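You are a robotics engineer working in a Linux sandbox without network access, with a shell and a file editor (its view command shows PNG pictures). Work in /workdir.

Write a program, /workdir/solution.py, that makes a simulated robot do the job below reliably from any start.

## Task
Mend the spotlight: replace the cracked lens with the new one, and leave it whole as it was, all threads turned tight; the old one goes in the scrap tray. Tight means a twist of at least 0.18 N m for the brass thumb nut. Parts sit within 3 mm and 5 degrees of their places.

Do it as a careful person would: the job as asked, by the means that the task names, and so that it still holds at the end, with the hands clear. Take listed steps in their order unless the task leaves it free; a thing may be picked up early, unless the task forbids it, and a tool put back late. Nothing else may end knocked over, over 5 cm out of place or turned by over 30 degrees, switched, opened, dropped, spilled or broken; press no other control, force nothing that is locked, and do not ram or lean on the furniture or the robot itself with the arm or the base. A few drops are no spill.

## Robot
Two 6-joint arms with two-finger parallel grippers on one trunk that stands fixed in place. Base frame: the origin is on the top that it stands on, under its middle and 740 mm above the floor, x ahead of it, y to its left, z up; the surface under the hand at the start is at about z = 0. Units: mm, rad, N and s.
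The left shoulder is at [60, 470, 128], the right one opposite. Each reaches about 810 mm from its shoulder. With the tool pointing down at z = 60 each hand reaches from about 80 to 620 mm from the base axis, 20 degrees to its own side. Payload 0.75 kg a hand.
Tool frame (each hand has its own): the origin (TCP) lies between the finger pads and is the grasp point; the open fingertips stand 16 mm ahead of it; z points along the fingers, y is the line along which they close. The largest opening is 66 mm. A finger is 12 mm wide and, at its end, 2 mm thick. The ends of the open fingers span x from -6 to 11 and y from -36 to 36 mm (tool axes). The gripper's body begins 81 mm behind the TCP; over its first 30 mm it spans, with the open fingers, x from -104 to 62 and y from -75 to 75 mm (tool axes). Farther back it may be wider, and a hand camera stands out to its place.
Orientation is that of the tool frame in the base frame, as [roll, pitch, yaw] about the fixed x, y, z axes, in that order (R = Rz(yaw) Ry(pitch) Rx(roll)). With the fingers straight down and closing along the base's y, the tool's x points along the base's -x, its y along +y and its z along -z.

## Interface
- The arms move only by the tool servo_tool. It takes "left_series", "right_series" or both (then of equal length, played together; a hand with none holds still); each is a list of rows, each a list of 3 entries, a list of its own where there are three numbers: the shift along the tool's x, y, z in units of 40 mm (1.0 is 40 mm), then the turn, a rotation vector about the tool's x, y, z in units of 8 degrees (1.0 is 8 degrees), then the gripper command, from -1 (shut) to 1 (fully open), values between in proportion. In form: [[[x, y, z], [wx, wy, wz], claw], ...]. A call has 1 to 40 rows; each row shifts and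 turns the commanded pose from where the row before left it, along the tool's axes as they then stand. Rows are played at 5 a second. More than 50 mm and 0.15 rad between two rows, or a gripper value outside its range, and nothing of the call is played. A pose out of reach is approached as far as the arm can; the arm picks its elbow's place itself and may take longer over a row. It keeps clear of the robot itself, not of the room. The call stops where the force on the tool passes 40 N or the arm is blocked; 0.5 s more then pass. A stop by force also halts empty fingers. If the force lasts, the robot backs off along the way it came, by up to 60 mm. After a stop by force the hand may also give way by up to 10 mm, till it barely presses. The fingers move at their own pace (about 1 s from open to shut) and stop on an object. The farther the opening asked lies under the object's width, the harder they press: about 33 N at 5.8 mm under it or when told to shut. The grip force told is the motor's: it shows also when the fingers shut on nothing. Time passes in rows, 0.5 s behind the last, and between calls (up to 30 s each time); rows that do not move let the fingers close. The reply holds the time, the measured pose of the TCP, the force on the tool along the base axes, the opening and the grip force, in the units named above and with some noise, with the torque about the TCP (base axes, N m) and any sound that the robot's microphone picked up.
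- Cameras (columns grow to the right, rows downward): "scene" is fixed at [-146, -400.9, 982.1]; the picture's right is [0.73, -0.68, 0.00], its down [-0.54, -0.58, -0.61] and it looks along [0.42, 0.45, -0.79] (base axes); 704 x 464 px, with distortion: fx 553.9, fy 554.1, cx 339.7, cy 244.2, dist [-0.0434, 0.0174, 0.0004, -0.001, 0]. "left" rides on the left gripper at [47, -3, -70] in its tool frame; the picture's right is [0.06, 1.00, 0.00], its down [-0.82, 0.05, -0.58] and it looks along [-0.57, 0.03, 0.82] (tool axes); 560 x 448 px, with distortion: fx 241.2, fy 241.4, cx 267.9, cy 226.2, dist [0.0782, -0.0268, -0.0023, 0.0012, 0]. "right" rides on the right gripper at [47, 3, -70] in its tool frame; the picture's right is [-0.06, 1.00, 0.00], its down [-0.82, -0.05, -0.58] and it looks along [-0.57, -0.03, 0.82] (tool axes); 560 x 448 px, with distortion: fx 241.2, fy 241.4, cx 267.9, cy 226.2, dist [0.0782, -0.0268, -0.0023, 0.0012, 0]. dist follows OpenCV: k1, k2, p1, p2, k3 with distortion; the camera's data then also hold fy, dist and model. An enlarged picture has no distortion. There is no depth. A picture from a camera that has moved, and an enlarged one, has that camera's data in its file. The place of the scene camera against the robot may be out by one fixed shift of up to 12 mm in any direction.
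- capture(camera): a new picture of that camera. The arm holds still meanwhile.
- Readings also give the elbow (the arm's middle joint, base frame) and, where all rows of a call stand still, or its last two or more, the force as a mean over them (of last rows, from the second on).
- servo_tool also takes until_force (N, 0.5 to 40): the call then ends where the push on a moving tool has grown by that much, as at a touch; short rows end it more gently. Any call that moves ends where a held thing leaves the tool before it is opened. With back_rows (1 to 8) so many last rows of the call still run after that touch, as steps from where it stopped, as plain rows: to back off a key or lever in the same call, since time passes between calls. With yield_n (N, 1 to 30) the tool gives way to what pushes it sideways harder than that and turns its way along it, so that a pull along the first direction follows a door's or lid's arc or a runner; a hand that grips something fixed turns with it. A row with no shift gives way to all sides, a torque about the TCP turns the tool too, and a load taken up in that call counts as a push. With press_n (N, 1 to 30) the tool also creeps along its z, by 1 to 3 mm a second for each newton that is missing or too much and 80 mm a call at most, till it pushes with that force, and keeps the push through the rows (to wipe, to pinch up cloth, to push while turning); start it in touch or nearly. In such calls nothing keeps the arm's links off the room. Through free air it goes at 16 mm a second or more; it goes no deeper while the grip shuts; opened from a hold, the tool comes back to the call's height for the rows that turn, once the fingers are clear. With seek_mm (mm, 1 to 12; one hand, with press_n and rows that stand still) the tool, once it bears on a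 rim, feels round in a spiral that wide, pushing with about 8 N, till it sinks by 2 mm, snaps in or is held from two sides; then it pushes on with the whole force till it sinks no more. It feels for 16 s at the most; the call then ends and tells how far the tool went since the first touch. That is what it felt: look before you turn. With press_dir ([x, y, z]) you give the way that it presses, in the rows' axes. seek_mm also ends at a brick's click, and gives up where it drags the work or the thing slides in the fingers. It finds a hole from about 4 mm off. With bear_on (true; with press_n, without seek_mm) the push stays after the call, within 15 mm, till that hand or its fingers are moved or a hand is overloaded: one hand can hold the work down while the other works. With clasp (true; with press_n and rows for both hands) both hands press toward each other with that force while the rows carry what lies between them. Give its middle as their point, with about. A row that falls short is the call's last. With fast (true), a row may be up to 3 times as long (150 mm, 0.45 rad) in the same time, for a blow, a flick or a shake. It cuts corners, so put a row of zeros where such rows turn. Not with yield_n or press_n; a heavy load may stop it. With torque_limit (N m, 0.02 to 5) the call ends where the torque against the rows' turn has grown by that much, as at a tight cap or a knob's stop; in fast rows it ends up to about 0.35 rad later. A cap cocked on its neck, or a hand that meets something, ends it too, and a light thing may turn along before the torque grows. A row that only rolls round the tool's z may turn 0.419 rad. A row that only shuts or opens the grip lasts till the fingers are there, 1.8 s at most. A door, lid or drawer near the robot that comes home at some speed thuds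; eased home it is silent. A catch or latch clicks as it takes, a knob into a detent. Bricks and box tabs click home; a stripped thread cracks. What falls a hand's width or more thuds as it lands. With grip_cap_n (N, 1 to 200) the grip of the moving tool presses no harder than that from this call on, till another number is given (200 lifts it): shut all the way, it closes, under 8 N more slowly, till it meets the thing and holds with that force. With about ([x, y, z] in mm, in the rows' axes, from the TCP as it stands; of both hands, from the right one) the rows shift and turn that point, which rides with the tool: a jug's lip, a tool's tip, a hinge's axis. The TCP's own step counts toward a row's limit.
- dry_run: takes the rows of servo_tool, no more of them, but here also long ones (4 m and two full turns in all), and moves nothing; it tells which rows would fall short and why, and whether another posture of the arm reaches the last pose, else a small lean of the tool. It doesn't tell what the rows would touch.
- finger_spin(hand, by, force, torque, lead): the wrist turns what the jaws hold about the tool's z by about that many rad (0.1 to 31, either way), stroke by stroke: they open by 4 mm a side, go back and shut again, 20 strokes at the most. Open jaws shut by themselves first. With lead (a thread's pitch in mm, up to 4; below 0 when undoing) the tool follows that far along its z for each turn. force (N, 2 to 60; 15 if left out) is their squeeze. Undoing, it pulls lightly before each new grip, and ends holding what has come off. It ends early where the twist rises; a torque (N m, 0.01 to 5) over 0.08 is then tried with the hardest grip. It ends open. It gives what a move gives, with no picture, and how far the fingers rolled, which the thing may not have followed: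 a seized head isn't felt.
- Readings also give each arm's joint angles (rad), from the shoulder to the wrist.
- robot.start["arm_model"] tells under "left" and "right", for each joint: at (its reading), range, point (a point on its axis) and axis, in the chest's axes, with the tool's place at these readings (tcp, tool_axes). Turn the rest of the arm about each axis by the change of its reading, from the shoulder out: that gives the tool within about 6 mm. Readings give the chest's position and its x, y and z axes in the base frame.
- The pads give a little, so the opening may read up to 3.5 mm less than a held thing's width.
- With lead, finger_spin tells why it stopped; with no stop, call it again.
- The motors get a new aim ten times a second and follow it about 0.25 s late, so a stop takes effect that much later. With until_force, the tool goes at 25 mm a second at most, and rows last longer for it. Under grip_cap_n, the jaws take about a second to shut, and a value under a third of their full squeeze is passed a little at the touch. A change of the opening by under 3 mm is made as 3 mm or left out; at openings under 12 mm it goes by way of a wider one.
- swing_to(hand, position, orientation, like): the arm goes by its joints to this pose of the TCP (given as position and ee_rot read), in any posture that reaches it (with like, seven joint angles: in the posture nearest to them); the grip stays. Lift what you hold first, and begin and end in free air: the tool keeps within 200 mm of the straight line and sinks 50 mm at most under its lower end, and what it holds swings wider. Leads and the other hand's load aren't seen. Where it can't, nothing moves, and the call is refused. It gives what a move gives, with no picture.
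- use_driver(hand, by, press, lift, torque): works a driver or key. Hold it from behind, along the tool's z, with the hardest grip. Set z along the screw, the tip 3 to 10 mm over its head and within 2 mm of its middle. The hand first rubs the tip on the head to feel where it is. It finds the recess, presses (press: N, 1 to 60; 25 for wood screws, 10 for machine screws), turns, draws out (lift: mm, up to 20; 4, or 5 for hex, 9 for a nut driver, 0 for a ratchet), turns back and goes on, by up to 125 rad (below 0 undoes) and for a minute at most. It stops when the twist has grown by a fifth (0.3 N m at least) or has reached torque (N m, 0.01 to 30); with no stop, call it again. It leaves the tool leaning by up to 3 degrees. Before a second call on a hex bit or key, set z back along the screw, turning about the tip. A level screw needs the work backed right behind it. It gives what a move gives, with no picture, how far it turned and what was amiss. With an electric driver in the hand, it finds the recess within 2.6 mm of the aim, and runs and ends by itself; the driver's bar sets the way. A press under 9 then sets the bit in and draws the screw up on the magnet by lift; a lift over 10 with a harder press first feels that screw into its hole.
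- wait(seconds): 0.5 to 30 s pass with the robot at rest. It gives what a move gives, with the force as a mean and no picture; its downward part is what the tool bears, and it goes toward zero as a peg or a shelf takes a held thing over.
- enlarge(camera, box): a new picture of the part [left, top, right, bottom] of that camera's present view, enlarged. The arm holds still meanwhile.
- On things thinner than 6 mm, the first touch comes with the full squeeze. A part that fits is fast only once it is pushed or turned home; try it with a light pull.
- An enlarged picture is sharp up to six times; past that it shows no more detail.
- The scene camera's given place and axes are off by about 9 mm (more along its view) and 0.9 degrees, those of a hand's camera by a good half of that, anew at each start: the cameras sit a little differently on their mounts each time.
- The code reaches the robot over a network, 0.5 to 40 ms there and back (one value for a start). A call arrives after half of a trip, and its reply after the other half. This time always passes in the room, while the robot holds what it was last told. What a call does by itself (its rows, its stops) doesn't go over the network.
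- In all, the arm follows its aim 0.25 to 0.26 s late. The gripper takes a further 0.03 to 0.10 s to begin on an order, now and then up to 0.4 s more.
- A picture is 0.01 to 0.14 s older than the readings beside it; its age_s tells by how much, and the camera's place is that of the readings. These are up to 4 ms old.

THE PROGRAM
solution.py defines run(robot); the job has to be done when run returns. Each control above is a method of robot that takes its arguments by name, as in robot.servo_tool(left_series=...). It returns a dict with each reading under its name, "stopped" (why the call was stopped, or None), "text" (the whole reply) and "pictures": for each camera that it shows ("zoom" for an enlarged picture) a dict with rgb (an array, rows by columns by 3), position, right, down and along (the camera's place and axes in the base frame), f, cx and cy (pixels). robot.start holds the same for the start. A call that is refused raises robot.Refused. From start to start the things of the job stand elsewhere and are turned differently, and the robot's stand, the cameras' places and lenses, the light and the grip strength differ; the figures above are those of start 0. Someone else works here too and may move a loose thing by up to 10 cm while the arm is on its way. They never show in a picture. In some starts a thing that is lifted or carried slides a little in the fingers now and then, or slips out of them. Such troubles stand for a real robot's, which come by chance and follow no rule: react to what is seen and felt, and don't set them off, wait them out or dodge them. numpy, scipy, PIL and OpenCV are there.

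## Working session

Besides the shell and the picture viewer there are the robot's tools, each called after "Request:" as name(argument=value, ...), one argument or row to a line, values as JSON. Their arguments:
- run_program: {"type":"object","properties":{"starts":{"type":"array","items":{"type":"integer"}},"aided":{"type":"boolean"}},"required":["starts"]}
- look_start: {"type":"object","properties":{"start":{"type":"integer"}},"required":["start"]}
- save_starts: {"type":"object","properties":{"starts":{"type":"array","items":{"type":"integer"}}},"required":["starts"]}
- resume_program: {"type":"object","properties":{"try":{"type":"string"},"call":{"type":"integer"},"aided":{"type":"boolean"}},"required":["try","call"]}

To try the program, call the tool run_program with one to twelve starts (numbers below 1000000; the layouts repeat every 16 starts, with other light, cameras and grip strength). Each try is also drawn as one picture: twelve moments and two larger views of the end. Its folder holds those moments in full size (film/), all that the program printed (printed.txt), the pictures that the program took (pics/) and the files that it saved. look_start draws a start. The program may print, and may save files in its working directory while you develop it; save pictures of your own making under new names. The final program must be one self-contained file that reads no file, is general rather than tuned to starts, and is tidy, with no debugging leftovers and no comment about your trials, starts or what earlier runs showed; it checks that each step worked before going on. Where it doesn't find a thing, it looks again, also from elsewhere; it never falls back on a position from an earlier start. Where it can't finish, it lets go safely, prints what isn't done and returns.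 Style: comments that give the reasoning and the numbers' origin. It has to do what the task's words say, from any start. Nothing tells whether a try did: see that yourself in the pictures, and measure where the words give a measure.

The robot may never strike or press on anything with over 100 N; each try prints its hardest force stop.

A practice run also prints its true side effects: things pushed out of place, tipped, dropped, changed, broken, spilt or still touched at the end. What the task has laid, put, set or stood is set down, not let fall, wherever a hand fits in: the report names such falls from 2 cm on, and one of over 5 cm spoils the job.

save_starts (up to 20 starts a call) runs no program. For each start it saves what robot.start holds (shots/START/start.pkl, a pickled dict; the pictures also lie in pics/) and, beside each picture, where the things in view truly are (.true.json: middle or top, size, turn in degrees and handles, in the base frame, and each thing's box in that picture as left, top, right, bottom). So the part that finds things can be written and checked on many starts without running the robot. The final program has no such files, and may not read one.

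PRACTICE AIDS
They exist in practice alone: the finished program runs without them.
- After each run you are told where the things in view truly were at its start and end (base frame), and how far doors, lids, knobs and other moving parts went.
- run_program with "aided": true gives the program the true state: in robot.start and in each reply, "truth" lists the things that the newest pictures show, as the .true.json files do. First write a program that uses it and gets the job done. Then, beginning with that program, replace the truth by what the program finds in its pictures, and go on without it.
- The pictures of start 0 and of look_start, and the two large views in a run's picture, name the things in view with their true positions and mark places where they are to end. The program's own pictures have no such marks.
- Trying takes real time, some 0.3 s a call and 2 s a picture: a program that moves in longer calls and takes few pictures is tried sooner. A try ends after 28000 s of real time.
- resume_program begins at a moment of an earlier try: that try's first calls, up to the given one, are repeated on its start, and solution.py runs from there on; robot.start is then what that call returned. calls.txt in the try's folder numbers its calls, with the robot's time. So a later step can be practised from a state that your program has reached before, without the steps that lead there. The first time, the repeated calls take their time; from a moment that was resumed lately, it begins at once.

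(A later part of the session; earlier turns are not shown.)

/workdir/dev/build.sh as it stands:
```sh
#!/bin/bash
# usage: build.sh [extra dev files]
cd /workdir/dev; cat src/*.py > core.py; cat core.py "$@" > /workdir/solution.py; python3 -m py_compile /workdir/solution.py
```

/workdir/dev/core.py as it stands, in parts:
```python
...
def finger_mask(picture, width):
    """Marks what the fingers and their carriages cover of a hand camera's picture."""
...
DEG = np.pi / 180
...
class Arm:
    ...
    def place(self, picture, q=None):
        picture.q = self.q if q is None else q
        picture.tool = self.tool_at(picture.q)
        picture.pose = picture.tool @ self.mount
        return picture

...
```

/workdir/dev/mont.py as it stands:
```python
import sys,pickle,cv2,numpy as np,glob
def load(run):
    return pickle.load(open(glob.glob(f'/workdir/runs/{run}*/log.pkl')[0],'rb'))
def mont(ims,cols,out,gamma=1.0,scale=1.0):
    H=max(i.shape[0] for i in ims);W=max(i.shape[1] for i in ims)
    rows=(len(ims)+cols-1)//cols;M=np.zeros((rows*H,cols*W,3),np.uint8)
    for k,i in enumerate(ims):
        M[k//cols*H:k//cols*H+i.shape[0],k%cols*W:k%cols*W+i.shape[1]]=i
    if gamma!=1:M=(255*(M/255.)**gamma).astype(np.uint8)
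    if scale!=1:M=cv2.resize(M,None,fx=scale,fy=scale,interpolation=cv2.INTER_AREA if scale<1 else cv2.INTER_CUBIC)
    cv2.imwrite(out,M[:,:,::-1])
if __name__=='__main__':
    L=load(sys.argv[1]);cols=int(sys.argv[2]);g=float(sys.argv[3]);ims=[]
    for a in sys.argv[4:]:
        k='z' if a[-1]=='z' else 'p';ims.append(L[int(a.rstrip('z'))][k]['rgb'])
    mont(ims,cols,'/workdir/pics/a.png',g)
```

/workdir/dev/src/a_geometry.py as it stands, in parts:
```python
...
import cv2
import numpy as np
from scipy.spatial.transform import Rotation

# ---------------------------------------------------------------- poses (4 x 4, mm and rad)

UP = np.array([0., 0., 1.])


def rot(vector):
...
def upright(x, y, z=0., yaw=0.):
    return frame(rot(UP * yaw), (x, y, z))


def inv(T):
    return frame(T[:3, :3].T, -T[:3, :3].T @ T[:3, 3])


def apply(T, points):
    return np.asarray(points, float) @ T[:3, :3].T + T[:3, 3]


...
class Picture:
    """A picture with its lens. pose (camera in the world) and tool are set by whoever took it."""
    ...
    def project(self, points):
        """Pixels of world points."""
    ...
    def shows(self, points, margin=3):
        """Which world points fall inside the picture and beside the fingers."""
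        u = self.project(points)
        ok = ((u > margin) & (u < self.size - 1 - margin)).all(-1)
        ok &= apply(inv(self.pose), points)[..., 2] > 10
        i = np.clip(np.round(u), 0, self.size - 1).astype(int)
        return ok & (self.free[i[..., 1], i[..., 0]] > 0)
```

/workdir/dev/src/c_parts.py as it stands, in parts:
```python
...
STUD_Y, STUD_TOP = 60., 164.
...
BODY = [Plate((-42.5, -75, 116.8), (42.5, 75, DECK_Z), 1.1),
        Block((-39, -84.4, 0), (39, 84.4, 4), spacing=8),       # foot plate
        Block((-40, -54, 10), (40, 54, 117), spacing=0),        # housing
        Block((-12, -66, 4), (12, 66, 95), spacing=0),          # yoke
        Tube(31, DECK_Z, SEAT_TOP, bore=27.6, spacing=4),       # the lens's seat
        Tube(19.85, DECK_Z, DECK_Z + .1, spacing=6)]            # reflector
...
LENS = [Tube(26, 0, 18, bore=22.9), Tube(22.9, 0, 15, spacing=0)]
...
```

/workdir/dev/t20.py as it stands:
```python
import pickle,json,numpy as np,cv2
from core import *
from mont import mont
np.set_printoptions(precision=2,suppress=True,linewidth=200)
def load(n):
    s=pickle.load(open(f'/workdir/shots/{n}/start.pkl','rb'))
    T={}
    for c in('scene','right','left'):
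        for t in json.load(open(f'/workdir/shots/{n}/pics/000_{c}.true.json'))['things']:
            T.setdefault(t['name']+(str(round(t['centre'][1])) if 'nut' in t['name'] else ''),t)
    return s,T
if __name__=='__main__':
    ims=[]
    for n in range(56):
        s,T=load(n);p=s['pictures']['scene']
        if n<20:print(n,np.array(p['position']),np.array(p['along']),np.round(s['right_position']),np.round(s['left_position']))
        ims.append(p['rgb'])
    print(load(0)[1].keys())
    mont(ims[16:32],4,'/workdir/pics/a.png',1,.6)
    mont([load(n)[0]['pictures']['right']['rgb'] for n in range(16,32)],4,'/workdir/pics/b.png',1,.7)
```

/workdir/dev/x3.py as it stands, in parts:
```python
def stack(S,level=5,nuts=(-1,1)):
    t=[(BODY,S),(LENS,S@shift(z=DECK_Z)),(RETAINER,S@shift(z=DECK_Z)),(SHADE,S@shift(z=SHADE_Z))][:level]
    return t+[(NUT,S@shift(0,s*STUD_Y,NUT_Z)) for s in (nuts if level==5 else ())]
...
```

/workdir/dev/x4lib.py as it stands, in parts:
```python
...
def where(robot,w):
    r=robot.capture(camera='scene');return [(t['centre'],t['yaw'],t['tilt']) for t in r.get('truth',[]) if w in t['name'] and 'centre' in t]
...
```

View /workdir/pics/a.png

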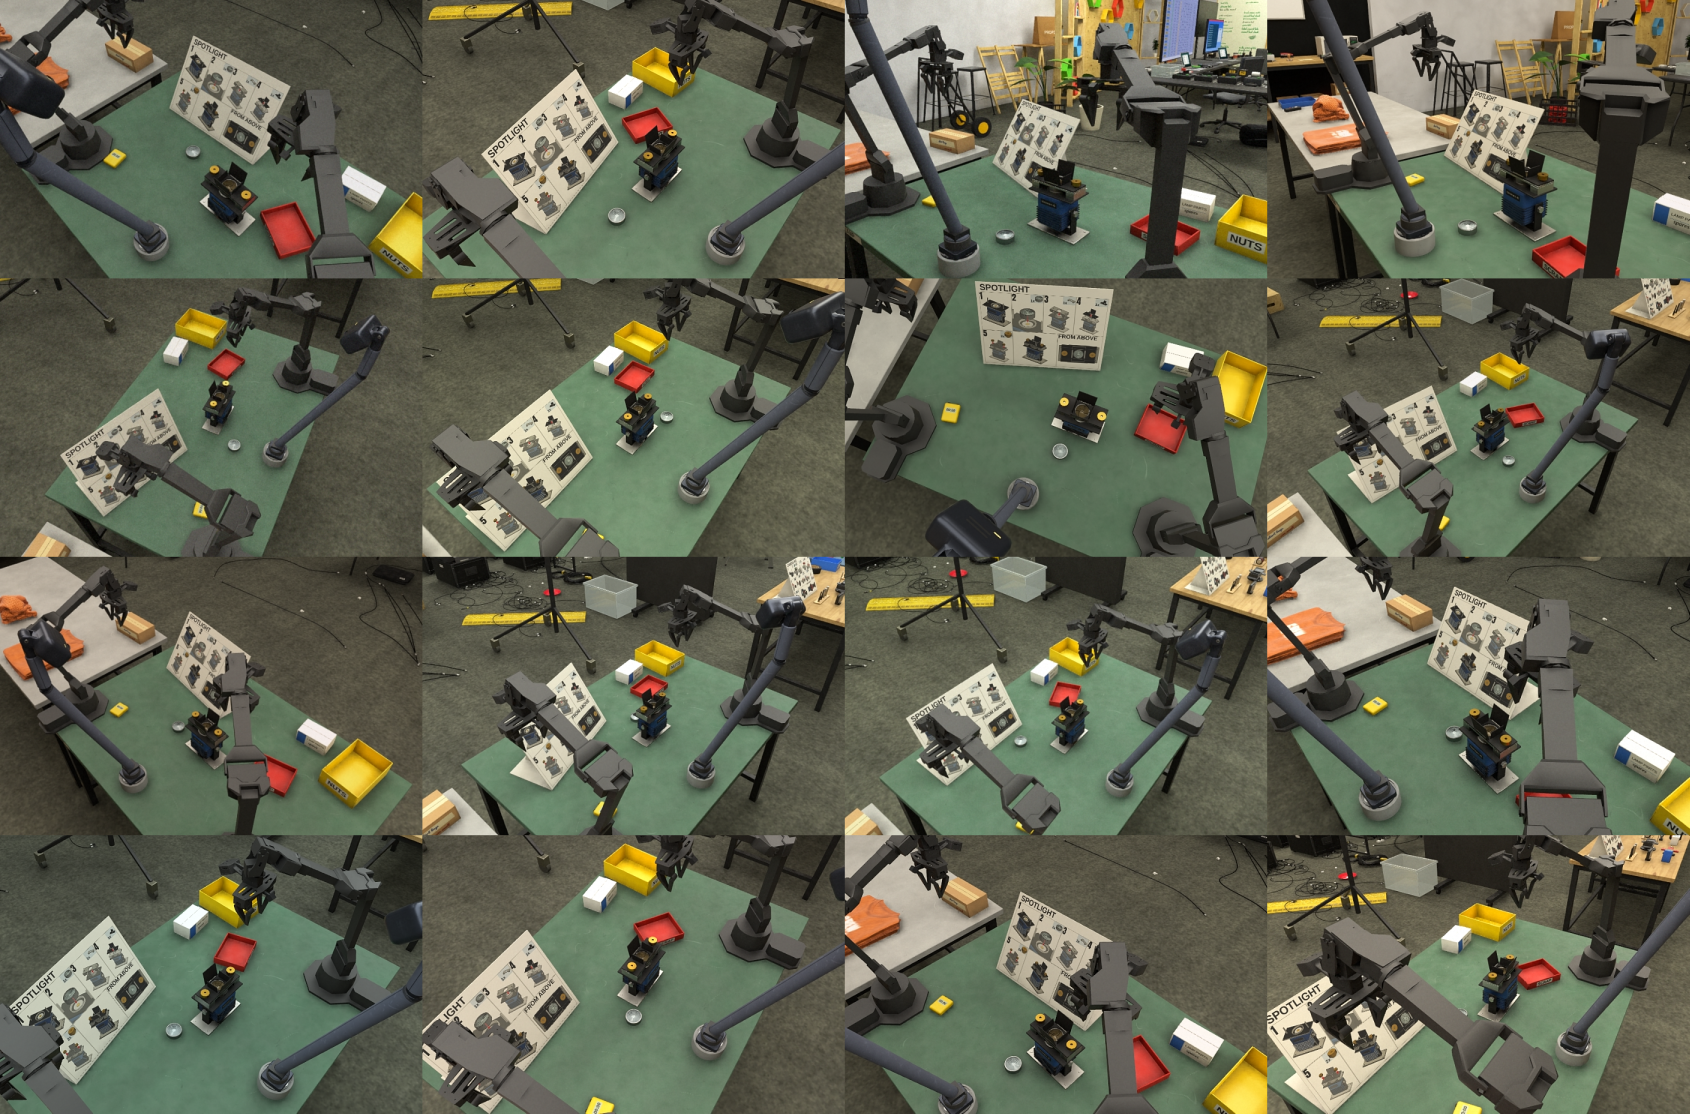

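View /workdir/pics/b.png

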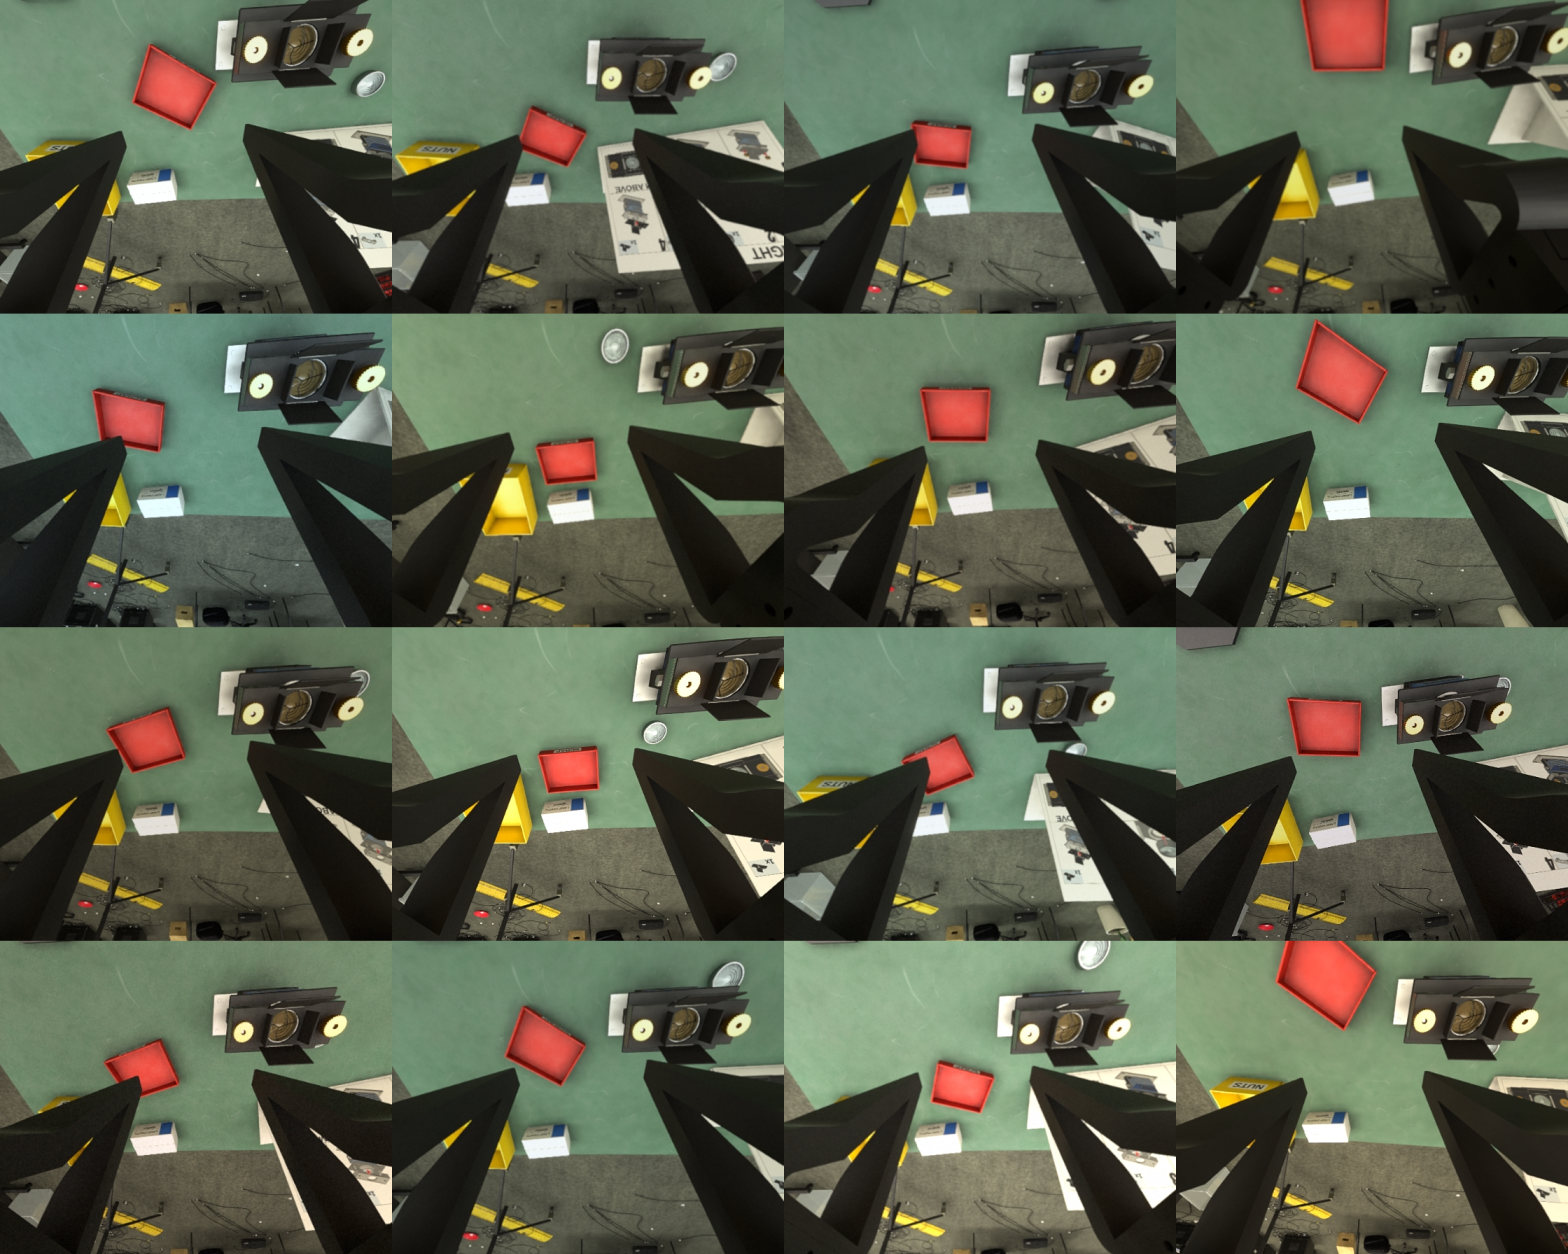

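```bash
cd /workdir/dev; cat > src/d_search.py <<'EOF'


# ---------------------------------------------------------------- finding things by colour and outline

def grid(xs, ys, z=0.):
    """Points [i, j] at xs[i], ys[j]."""
    return np.stack(np.broadcast_arrays(np.asarray(xs)[:, None], np.asarray(ys)[None], z), -1).astype(float)


def chroma(picture):
    """Log of red and of blue over green: shadows leave it alone and a colour cast only shifts it."""
    colour = np.log(cv2.GaussianBlur(picture.smooth, (0, 0), 1.) + 3)
    return colour[..., [0, 2]] - colour[..., [1]]


def table_chroma(picture):
    """The commonest colour among the greener part of the top in front of the robot."""
    points = grid(np.arange(40, 600, 12), np.arange(-560, 560, 12)).reshape(-1, 3)
    values = picture.sample(chroma(picture), points[picture.shows(points)])
    values = values[values.sum(1) <= np.percentile(values.sum(1), 60)]
    near = np.linalg.norm(values[::5, None] - values, axis=2) < .06
    return values[near[near.sum(1).argmax()]].mean(0)


# Each of these marks the pixels of one kind. tint is the chroma less the table's: about (.3, .15) for
# what is grey, black or white, with much less blue for yellow and brown, and over 1 in red for the tray.

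def is_table(picture):
    return np.linalg.norm(picture.tint, axis=2) < .14


def is_object(picture):
    return ~is_table(picture) & ~is_red(picture)


def is_red(picture):
    return picture.tint[..., 0] > .9


def is_bright(picture):
    red = picture.smooth[..., 0]
    return is_object(picture) & (red > 1.3 * np.percentile(red[is_table(picture)], 75))


def outline_search(picture, part, z, middle, reach):
    """Likely poses of a part that stands at height z, best first, as (score, pose).

    The picture is laid flat at the height of the part's face. A score of 1 means that the face has the
    part's colour all over, and a band round it nowhere.
    """
    cell, band = 2., 5
    half = int((part.radius + 12) / cell) + 1
    span = np.arange(-int(reach / cell) - half, int(reach / cell) + half + 1) * cell
    points = grid(middle[0] + span, middle[1] + span, z + part.face_z)
    evidence = np.where(picture.sample(part.colour(picture), points), 1, -1) * picture.shows(points)
    local = grid(*[np.arange(-half, half + 1) * cell] * 2)
    yaws = [0.] if part.round else np.arange(-90, 90, 5) * DEG
    scores = []
    for yaw in yaws:
        face = part.face(*np.moveaxis(apply(upright(0, 0, 0, -yaw), local)[..., :2], -1, 0))
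        ring = ndimage.binary_dilation(face, iterations=band) & ~ndimage.binary_dilation(face)
        scores.append(cv2.filter2D(evidence.astype(np.float32), -1, (face / face.sum() - ring / ring.sum()) / 2,
                                   borderType=cv2.BORDER_CONSTANT))
    best, turn = np.max(scores, 0), np.argmax(scores, 0)
    peaks = (best == ndimage.maximum_filter(best, 15)) & (best > .3)
    peaks &= np.hypot(span[:, None], span) <= reach
    found = [(best[i, j], upright(*points[i, j, :2], z, yaws[turn[i, j]])) for i, j in np.argwhere(peaks)]
    return sorted(found, key=lambda f: -f[0])[:4]


class Part:
    """A thing of the job. face(x, y) tells which points lie on the level face, face_z above its
    underside, by which it is looked for."""

    def __init__(self, name, solids, size, face, face_z, colour=is_object, grip=None, width=0., opening=66.):
        self.name, self.solids, self.size = name, solids, np.array(size, float)
        self.face, self.face_z, self.colour = face, face_z, colour
        self.round = size[0] == size[1]
        self.radius = size[0] / 2 if self.round else np.hypot(size[0], size[1]) / 2
        self.grip, self.width, self.opening = grip, width, opening
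        self.pose = None


def disc(radius):
    return lambda x, y: np.hypot(x, y) < radius


def oblong(half_x, half_y, bore=-1.):
    return lambda x, y: (abs(x) < half_x) & (abs(y) < half_y) & (np.hypot(x, y) > bore)


def nut_heads(x, y):
    return np.hypot(x, abs(y) - STUD_Y) < 13
EOF
python3 - <<'EOF'
import re
p='/workdir/dev/src/a_geometry.py';s=open(p).read()
s=s.replace("import numpy as np\nfrom scipy.spatial","import numpy as np\nfrom scipy import ndimage\nfrom scipy.spatial")
s=s.replace("UP = np.array([0., 0., 1.])\n","UP = np.array([0., 0., 1.])\nDEG = np.pi / 180\n")
s=s.replace('''        ok &= apply(inv(self.pose), points)[..., 2] > 10
        i = np.clip(np.round(u), 0, self.size - 1).astype(int)
        return ok & (self.free[i[..., 1], i[..., 0]] > 0)
''','''        return ok & (apply(inv(self.pose), points)[..., 2] > 10) & (self.at(self.free, u) > 0)

    def at(self, image, pixels):
        i = np.clip(np.round(pixels), 0, self.size - 1).astype(int)
        return image[i[..., 1], i[..., 0]]

    def sample(self, image, points):
        """What an image of the picture's size holds where the world points show."""
        return self.at(image, self.project(points))
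''')
open(p,'w').write(s)
EOF
./build.sh
cat > t21.py <<'EOF'
from t20 import *
SP=Part('spot',BODY,(85,150,201),nut_heads,169,is_bright)
LN=Part('lens',LENS,(52,52,18),disc(26),18)
TR=Part('tray',[],(150,120,30),oblong(75,60),30,is_red)
def pics(s):
    out={}
    for c in('scene','right','left'):
        p=Picture(s['pictures'][c])
        if c!='scene':
            a=Arm(type('R',(),dict(start=s)),c);a.place(p);finger_mask(p,66)
        p.tc=table_chroma(p);p.tint=chroma(p)-p.tc;out[c]=p
    return out
if __name__=='__main__':
  ims=[];ims2=[]
  for n in range(56):
    s,T=load(n);P=pics(s);line=f'{n:2d} '
    for c in P: line+=str(P[c].tc)
    for c in('scene','right'):
        for part,nm in((SP,'light shade'),(LN,'new lens'),(TR,'scrap tray')):
            if nm not in T: line+=' -';continue
            t=np.array(T[nm].get('centre',T[nm].get('top')))[:2]
            F=outline_search(P[c],part,0,(300,-50),400);d=[np.linalg.norm(f[1][:2,3]-t) for f in F]
            k=[i for i in range(len(d)) if d[i]<55]
            line+=f' | {part.name[0]} '+(f'#{k[0]} {F[k[0]][0]:.2f} d{d[k[0]]:2.0f}' if k else 'none       ')+f' o{max([0]+[F[i][0] for i in range(len(d)) if d[i]>=55]):.2f}'
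    print(line)
    if 16<=n<28:
        for c,L in(('scene',ims),('right',ims2)):
            p=P[c];im=p.rgb.copy();im[is_table(p)]=(0,0,255);im[p.free==0]//=3;im[p.free==0,0]=120;L.append(im)
  mont(ims,4,'/workdir/pics/a.png',1,.6);mont(ims2,4,'/workdir/pics/b.png',1,.7)
EOF
python3 t21.py
```

```text
 0 [-0.19 -0.28][-0.2  -0.28][-0.21 -0.26] | s #0 0.97 d 4 o0.71 | l #0 0.99 d 4 o0.50 | t #0 0.80 d 7 o0.00 | s #0 0.90 d 6 o0.61 | l #0 0.98 d14 o0.46 | t #0 0.99 d 5 o0.00
 1 [-0.22 -0.22][-0.22 -0.22][-0.21 -0.23] | s #0 0.89 d30 o0.72 | l #0 0.98 d26 o0.45 | t #0 0.77 d34 o0.00 | s #0 0.73 d16 o0.63 | l #0 0.60 d36 o0.48 | t #0 0.87 d21 o0.00
 2 [-0.23 -0.22][-0.24 -0.21][-0.25 -0.22] | s #2 0.61 d43 o0.64 | l #0 0.95 d 8 o0.46 | t none        o0.00 | s #0 0.64 d34 o0.55 | l none        o0.44 | t #0 0.92 d13 o0.00
 3 [-0.22 -0.27][-0.2  -0.26][-0.23 -0.22] | s #0 0.71 d42 o0.65 | l #0 0.94 d26 o0.50 | t #0 0.65 d24 o0.00 | s #0 0.63 d20 o0.57 | l none        o0.47 | t #0 0.73 d16 o0.00
 4 [-0.22 -0.23][-0.19 -0.28][-0.19 -0.23] | s #0 0.92 d26 o0.62 | l #0 0.95 d26 o0.48 | t #0 0.75 d30 o0.00 | s #0 0.68 d31 o0.54 | l none        o0.45 | t #0 0.94 d26 o0.00
 5 [-0.19 -0.28][-0.22 -0.22][-0.22 -0.24] | s #0 0.82 d28 o0.68 | l #0 0.99 d29 o0.47 | t #0 0.48 d46 o0.00 | s #0 0.67 d33 o0.59 | l #0 1.00 d 6 o0.46 | t #0 0.87 d10 o0.00
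 6 [-0.23 -0.23][-0.19 -0.26][-0.2  -0.26] | s #0 0.89 d20 o0.72 | l #0 0.99 d22 o0.52 | t #0 0.72 d33 o0.00 | s #0 0.60 d29 o0.55 | l none        o0.45 | t #0 0.93 d25 o0.00
 7 [-0.22 -0.2 ][-0.22 -0.23][-0.21 -0.21] | s #0 0.86 d28 o0.67 | l #0 0.97 d29 o0.49 | t #0 0.82 d44 o0.00 | s #2 0.53 d22 o0.54 | l none        o0.43 | t #0 0.97 d 2 o0.00
 8 [-0.23 -0.22][-0.23 -0.21][-0.24 -0.23] | s #0 0.93 d 4 o0.72 | l #0 0.99 d 4 o0.49 | t none        o0.00 | s #0 0.83 d 3 o0.54 | l #0 0.48 d 3 o0.46 | t #0 0.89 d13 o0.00
 9 [-0.22 -0.23][-0.23 -0.22][-0.2  -0.26] | s #3 0.56 d17 o0.65 | l none        o0.50 | t #0 0.74 d26 o0.00 | s none        o0.62 | l #0 0.99 d12 o0.45 | t #0 0.94 d 7 o0.00
10 [-0.22 -0.23][-0.21 -0.24][-0.21 -0.24] | s #0 0.98 d14 o0.72 | l #0 0.99 d16 o0.54 | t #0 0.89 d22 o0.00 | s #0 0.54 d17 o0.53 | l #0 0.95 d43 o0.44 | t #0 0.95 d31 o0.00
11 [-0.3 -0.2][-0.21 -0.25][-0.22 -0.25] | s #0 0.59 d18 o0.54 | l #0 0.98 d17 o0.53 | t #0 0.59 d33 o0.00 | s #1 0.60 d20 o0.61 | l #0 0.47 d49 o0.43 | t #0 0.97 d25 o0.00
12 [-0.25 -0.23][-0.22 -0.26][-0.25 -0.22] | s #0 0.81 d15 o0.60 | l #0 0.99 d12 o0.46 | t #0 0.79 d13 o0.00 | s #0 0.96 d 9 o0.56 | l #1 0.45 d16 o0.46 | t #0 0.76 d 6 o0.00
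13 [-0.27 -0.21][-0.21 -0.22][-0.23 -0.23] | s none        o0.61 | l #0 0.83 d33 o0.60 | t none        o0.68 | s none        o0.65 | l none        o0.46 | t #0 0.95 d11 o0.00
14 [-0.21 -0.24][-0.21 -0.23][-0.29 -0.2 ] | s none        o0.60 | l #0 0.96 d32 o0.48 | t none        o0.32 | s #0 0.92 d 6 o0.71 | l none        o0.49 | t #0 0.86 d 9 o0.00
15 [-0.17 -0.26][-0.21 -0.23][-0.24 -0.21] | s #0 0.86 d 4 o0.78 | l #0 0.98 d 4 o0.49 | t #0 0.78 d12 o0.00 | s #0 0.66 d20 o0.54 | l none        o0.49 | t #0 0.78 d33 o0.00
16 [-0.23 -0.22][-0.25 -0.21][-0.21 -0.23] | s #0 0.94 d 4 o0.68 | l #0 0.99 d 6 o0.51 | t #0 0.92 d 1 o0.00 | s #0 0.90 d 7 o0.65 | l #0 0.98 d17 o0.46 | t #0 0.99 d 9 o0.00
17 [-0.2  -0.24][-0.23 -0.2 ][-0.24 -0.23] | s #0 0.84 d 3 o0.76 | l #0 0.98 d 6 o0.45 | t #0 0.68 d 7 o0.00 | s #0 0.74 d16 o0.69 | l #0 0.75 d34 o0.44 | t #0 0.82 d24 o0.00
18 [-0.25 -0.22][-0.26 -0.18][-0.19 -0.22] | s none        o0.58 | l #0 0.97 d10 o0.46 | t none        o0.39 | s #0 0.85 d15 o0.56 | l none        o0.57 | t #0 0.78 d16 o0.00
19 [-0.21 -0.26][-0.23 -0.24][-0.2  -0.24] | s none        o0.55 | l #0 0.93 d19 o0.45 | t #0 0.64 d21 o0.00 | s #0 0.65 d38 o0.54 | l none        o0.47 | t #0 0.70 d23 o0.00
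20 [-0.22 -0.22][-0.33 -0.13][-0.23 -0.19] | s #0 0.95 d18 o0.83 | l #0 0.95 d19 o0.46 | t #0 0.71 d11 o0.00 | s #0 0.58 d24 o0.55 | l none        o0.45 | t #0 0.87 d36 o0.00
21 [-0.22 -0.25][-0.21 -0.28][-0.2  -0.26] | s #0 0.88 d12 o0.79 | l #0 0.98 d13 o0.53 | t #0 0.71 d14 o0.00 | s #0 0.67 d33 o0.65 | l #0 0.99 d 8 o0.43 | t #0 0.92 d 4 o0.00
22 [-0.22 -0.24][-0.21 -0.24][-0.17 -0.26] | s #0 0.98 d13 o0.79 | l #0 0.97 d13 o0.47 | t #0 0.90 d14 o0.00 | s #0 0.69 d35 o0.55 | l none        o0.45 | t #0 0.93 d19 o0.00
23 [-0.22 -0.25][-0.25 -0.23][-0.21 -0.24] | s none        o0.62 | l #0 0.96 d28 o0.53 | t #0 0.65 d32 o0.00 | s #0 0.57 d36 o0.54 | l none        o0.43 | t #0 0.95 d 4 o0.00
24 [-0.19 -0.24][-0.2  -0.27][-0.2  -0.25] | s #0 0.94 d27 o0.68 | l #0 0.94 d26 o0.54 | t #0 0.65 d30 o0.00 | s #0 0.81 d 6 o0.55 | l #1 0.46 d 8 o0.46 | t #0 0.90 d19 o0.00
25 [-0.23 -0.22][-0.2  -0.24][-0.2  -0.24] | s #1 0.59 d22 o0.65 | l #0 0.52 d17 o0.50 | t #0 0.73 d19 o0.00 | s #2 0.53 d 9 o0.60 | l #0 0.99 d 8 o0.44 | t #0 0.92 d 6 o0.00
26 [-0.24 -0.22][-0.26 -0.2 ][-0.24 -0.21] | s #0 0.80 d15 o0.66 | l #0 0.97 d14 o0.53 | t #0 0.79 d20 o0.00 | s #0 0.81 d12 o0.53 | l #0 0.54 d29 o0.46 | t #0 0.72 d20 o0.00
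27 [-0.22 -0.23][-0.19 -0.2 ][-0.22 -0.21] | s #0 0.85 d 6 o0.68 | l #0 0.84 d 9 o0.50 | t none        o0.00 | s #0 0.67 d28 o0.59 | l #0 0.49 d49 o0.43 | t #0 0.96 d33 o0.00
28 [-0.28 -0.19][-0.18 -0.25][-0.22 -0.23] | s #0 0.88 d28 o0.59 | l #0 0.99 d27 o0.46 | t #0 0.77 d41 o0.00 | s #0 0.94 d12 o0.55 | l #0 0.44 d24 o0.43 | t #0 0.73 d10 o0.00
29 [-0.2  -0.22][-0.25 -0.23][-0.2  -0.22] | s #0 0.92 d18 o0.56 | l #0 0.97 d19 o0.47 | t #0 0.75 d27 o0.00 | s #0 0.87 d13 o0.55 | l #0 0.63 d19 o0.47 | t #0 0.93 d10 o0.00
30 [-0.2  -0.23][-0.19 -0.23][-0.23 -0.2 ] | s #0 0.91 d 6 o0.70 | l #0 0.98 d 9 o0.50 | t #0 0.62 d13 o0.00 | s #0 0.85 d10 o0.60 | l #0 0.68 d19 o0.52 | t #0 0.88 d 7 o0.00
31 [-0.19 -0.25][-0.18 -0.28][-0.2  -0.26] | s #0 0.79 d13 o0.58 | l none        o0.56 | t #0 0.67 d12 o0.00 | s #0 0.69 d19 o0.56 | l #3 0.42 d31 o0.46 | t #0 0.76 d29 o0.00
32 [-0.25 -0.19][-0.21 -0.2 ][-0.23 -0.19] | s #0 0.90 d15 o0.69 | l #0 0.96 d19 o0.54 | t none        o0.00 | s #0 0.94 d 7 o0.68 | l #0 0.95 d17 o0.46 | t #0 0.99 d11 o0.00
33 [-0.26 -0.22][-0.15 -0.27][-0.21 -0.27] | s #0 0.92 d28 o0.68 | l #0 0.99 d29 o0.49 | t #0 0.77 d40 o0.00 | s #0 0.68 d18 o0.60 | l #0 0.65 d46 o0.45 | t #0 0.89 d29 o0.00
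34 [-0.25 -0.24][-0.22 -0.25][-0.23 -0.26] | s #0 0.89 d11 o0.72 | l #0 0.99 d13 o0.58 | t #0 0.76 d10 o0.00 | s #0 0.96 d 8 o0.59 | l none        o0.48 | t #0 0.77 d11 o0.00
35 [-0.26 -0.21][-0.23 -0.22][-0.23 -0.21] | s #0 0.81 d24 o0.73 | l #0 0.97 d21 o0.54 | t #0 0.97 d22 o0.00 | s #0 0.58 d40 o0.55 | l none        o0.46 | t #0 0.74 d14 o0.00
36 [-0.17 -0.24][-0.22 -0.22][-0.22 -0.23] | s none        o0.70 | l none        o0.93 | t none        o0.00 | s #0 0.59 d33 o0.54 | l none        o0.45 | t #0 0.94 d24 o0.00
37 [-0.2  -0.25][-0.18 -0.24][-0.27 -0.23] | s #0 0.91 d21 o0.75 | l #0 0.99 d20 o0.52 | t #0 0.66 d27 o0.00 | s #0 0.82 d12 o0.55 | l #0 0.99 d13 o0.60 | t #0 0.78 d19 o0.00
38 [-0.19 -0.27][-0.17 -0.28][-0.23 -0.24] | s #0 0.94 d11 o0.71 | l #0 0.97 d11 o0.48 | t #0 0.67 d12 o0.00 | s #0 0.84 d20 o0.58 | l none        o0.48 | t #0 0.87 d23 o0.00
39 [-0.19 -0.26][-0.2  -0.26][-0.19 -0.28] | s #0 0.74 d40 o0.63 | l #0 0.90 d38 o0.53 | t #0 0.67 d42 o0.00 | s #0 0.61 d36 o0.53 | l #3 0.37 d24 o0.44 | t #0 0.96 d 9 o0.00
40 [-0.2  -0.26][-0.23 -0.23][-0.22 -0.24] | s #0 0.91 d18 o0.75 | l #0 0.98 d20 o0.50 | t none        o0.00 | s #0 0.90 d 2 o0.58 | l #0 0.51 d 1 o0.47 | t #0 0.87 d15 o0.00
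41 [-0.21 -0.23][-0.19 -0.23][-0.22 -0.19] | s #0 0.90 d 2 o0.76 | l #0 0.58 d 4 o0.50 | t #0 0.70 d 4 o0.00 | s #0 0.59 d14 o0.58 | l #0 0.94 d15 o0.46 | t #0 0.92 d 9 o0.00
42 [-0.22 -0.24][-0.24 -0.23][-0.24 -0.23] | s #0 0.91 d40 o0.76 | l #0 0.59 d47 o0.45 | t none        o0.59 | s #0 0.80 d19 o0.52 | l none        o0.50 | t #0 0.88 d29 o0.00
43 [-0.16 -0.29][-0.22 -0.23][-0.24 -0.24] | s #0 0.92 d12 o0.69 | l #0 0.86 d14 o0.52 | t none        o0.00 | s #0 0.56 d14 o0.51 | l #1 0.40 d38 o0.44 | t #0 0.98 d24 o0.00
44 [-0.21 -0.23][-0.24 -0.21][-0.23 -0.22] | s #0 0.89 d20 o0.73 | l #0 0.98 d22 o0.45 | t #0 0.81 d26 o0.00 | s #1 0.53 d12 o0.54 | l none        o0.44 | t #0 0.90 d12 o0.00
45 [-0.24 -0.22][-0.23 -0.24][-0.22 -0.23] | s #0 0.90 d 7 o0.66 | l #0 0.95 d 6 o0.47 | t #0 0.84 d12 o0.00 | s #0 0.79 d45 o0.52 | l none        o0.45 | t #0 0.97 d 7 o0.00
46 [-0.22 -0.22][-0.22 -0.21][-0.19 -0.23] | s #0 0.87 d26 o0.64 | l #0 0.99 d26 o0.51 | t #0 0.73 d23 o0.00 | s #0 0.91 d 9 o0.58 | l #0 0.59 d18 o0.55 | t #0 0.90 d 9 o0.00
47 [-0.21 -0.22][-0.23 -0.22][-0.21 -0.24] | s #0 0.91 d23 o0.64 | l #0 0.97 d22 o0.46 | t #0 0.76 d28 o0.00 | s #0 0.60 d18 o0.54 | l none        o0.52 | t #0 0.82 d31 o0.00
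48 [-0.22 -0.24][-0.22 -0.22][-0.15 -0.28] | s #0 0.88 d12 o0.64 | l #0 0.96 d13 o0.51 | t #0 0.71 d 9 o0.00 | s #0 0.89 d 4 o0.61 | l #0 0.99 d13 o0.45 | t #0 0.97 d 5 o0.00
49 [-0.21 -0.28][-0.19 -0.26][-0.21 -0.26] | s none        o0.61 | l #0 0.95 d14 o0.47 | t #0 0.42 d22 o0.00 | s #0 0.72 d18 o0.68 | l #0 0.76 d40 o0.44 | t #0 0.77 d29 o0.00
50 [-0.21 -0.25][-0.21 -0.23][-0.23 -0.26] | s #0 0.93 d16 o0.58 | l #0 0.97 d17 o0.50 | t #0 0.70 d18 o0.00 | s #0 0.85 d15 o0.55 | l none        o0.54 | t #0 0.81 d22 o0.00
51 [-0.24 -0.23][-0.24 -0.23][-0.23 -0.21] | s #0 0.64 d31 o0.61 | l #0 0.94 d12 o0.45 | t #0 0.81 d12 o0.00 | s #0 0.61 d13 o0.55 | l none        o0.47 | t #0 0.75 d16 o0.00
52 [-0.19 -0.24][-0.19 -0.24][-0.19 -0.25] | s #0 0.86 d16 o0.63 | l #0 0.90 d14 o0.47 | t #0 0.74 d16 o0.00 | s #0 0.68 d34 o0.56 | l none        o0.45 | t #0 0.94 d29 o0.00
53 [-0.19 -0.27][-0.21 -0.26][-0.19 -0.26] | s #0 0.75 d22 o0.64 | l #0 0.99 d22 o0.50 | t #0 0.83 d26 o0.00 | s #1 0.67 d35 o0.82 | l #0 0.99 d 8 o0.45 | t #0 0.90 d12 o0.00
54 [-0.2  -0.23][-0.2  -0.26][-0.25 -0.24] | s #0 0.98 d21 o0.75 | l #0 0.92 d22 o0.51 | t #0 0.88 d20 o0.00 | s #0 0.72 d26 o0.57 | l none        o0.45 | t #0 0.92 d29 o0.00
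55 [-0.24 -0.23][-0.19 -0.25][-0.21 -0.23] | s #0 0.82 d10 o0.67 | l #0 0.95 d 9 o0.49 | t #0 0.79 d13 o0.00 | s #0 0.56 d55 o0.54 | l none        o0.44 | t #0 0.98 d 8 o0.00
```

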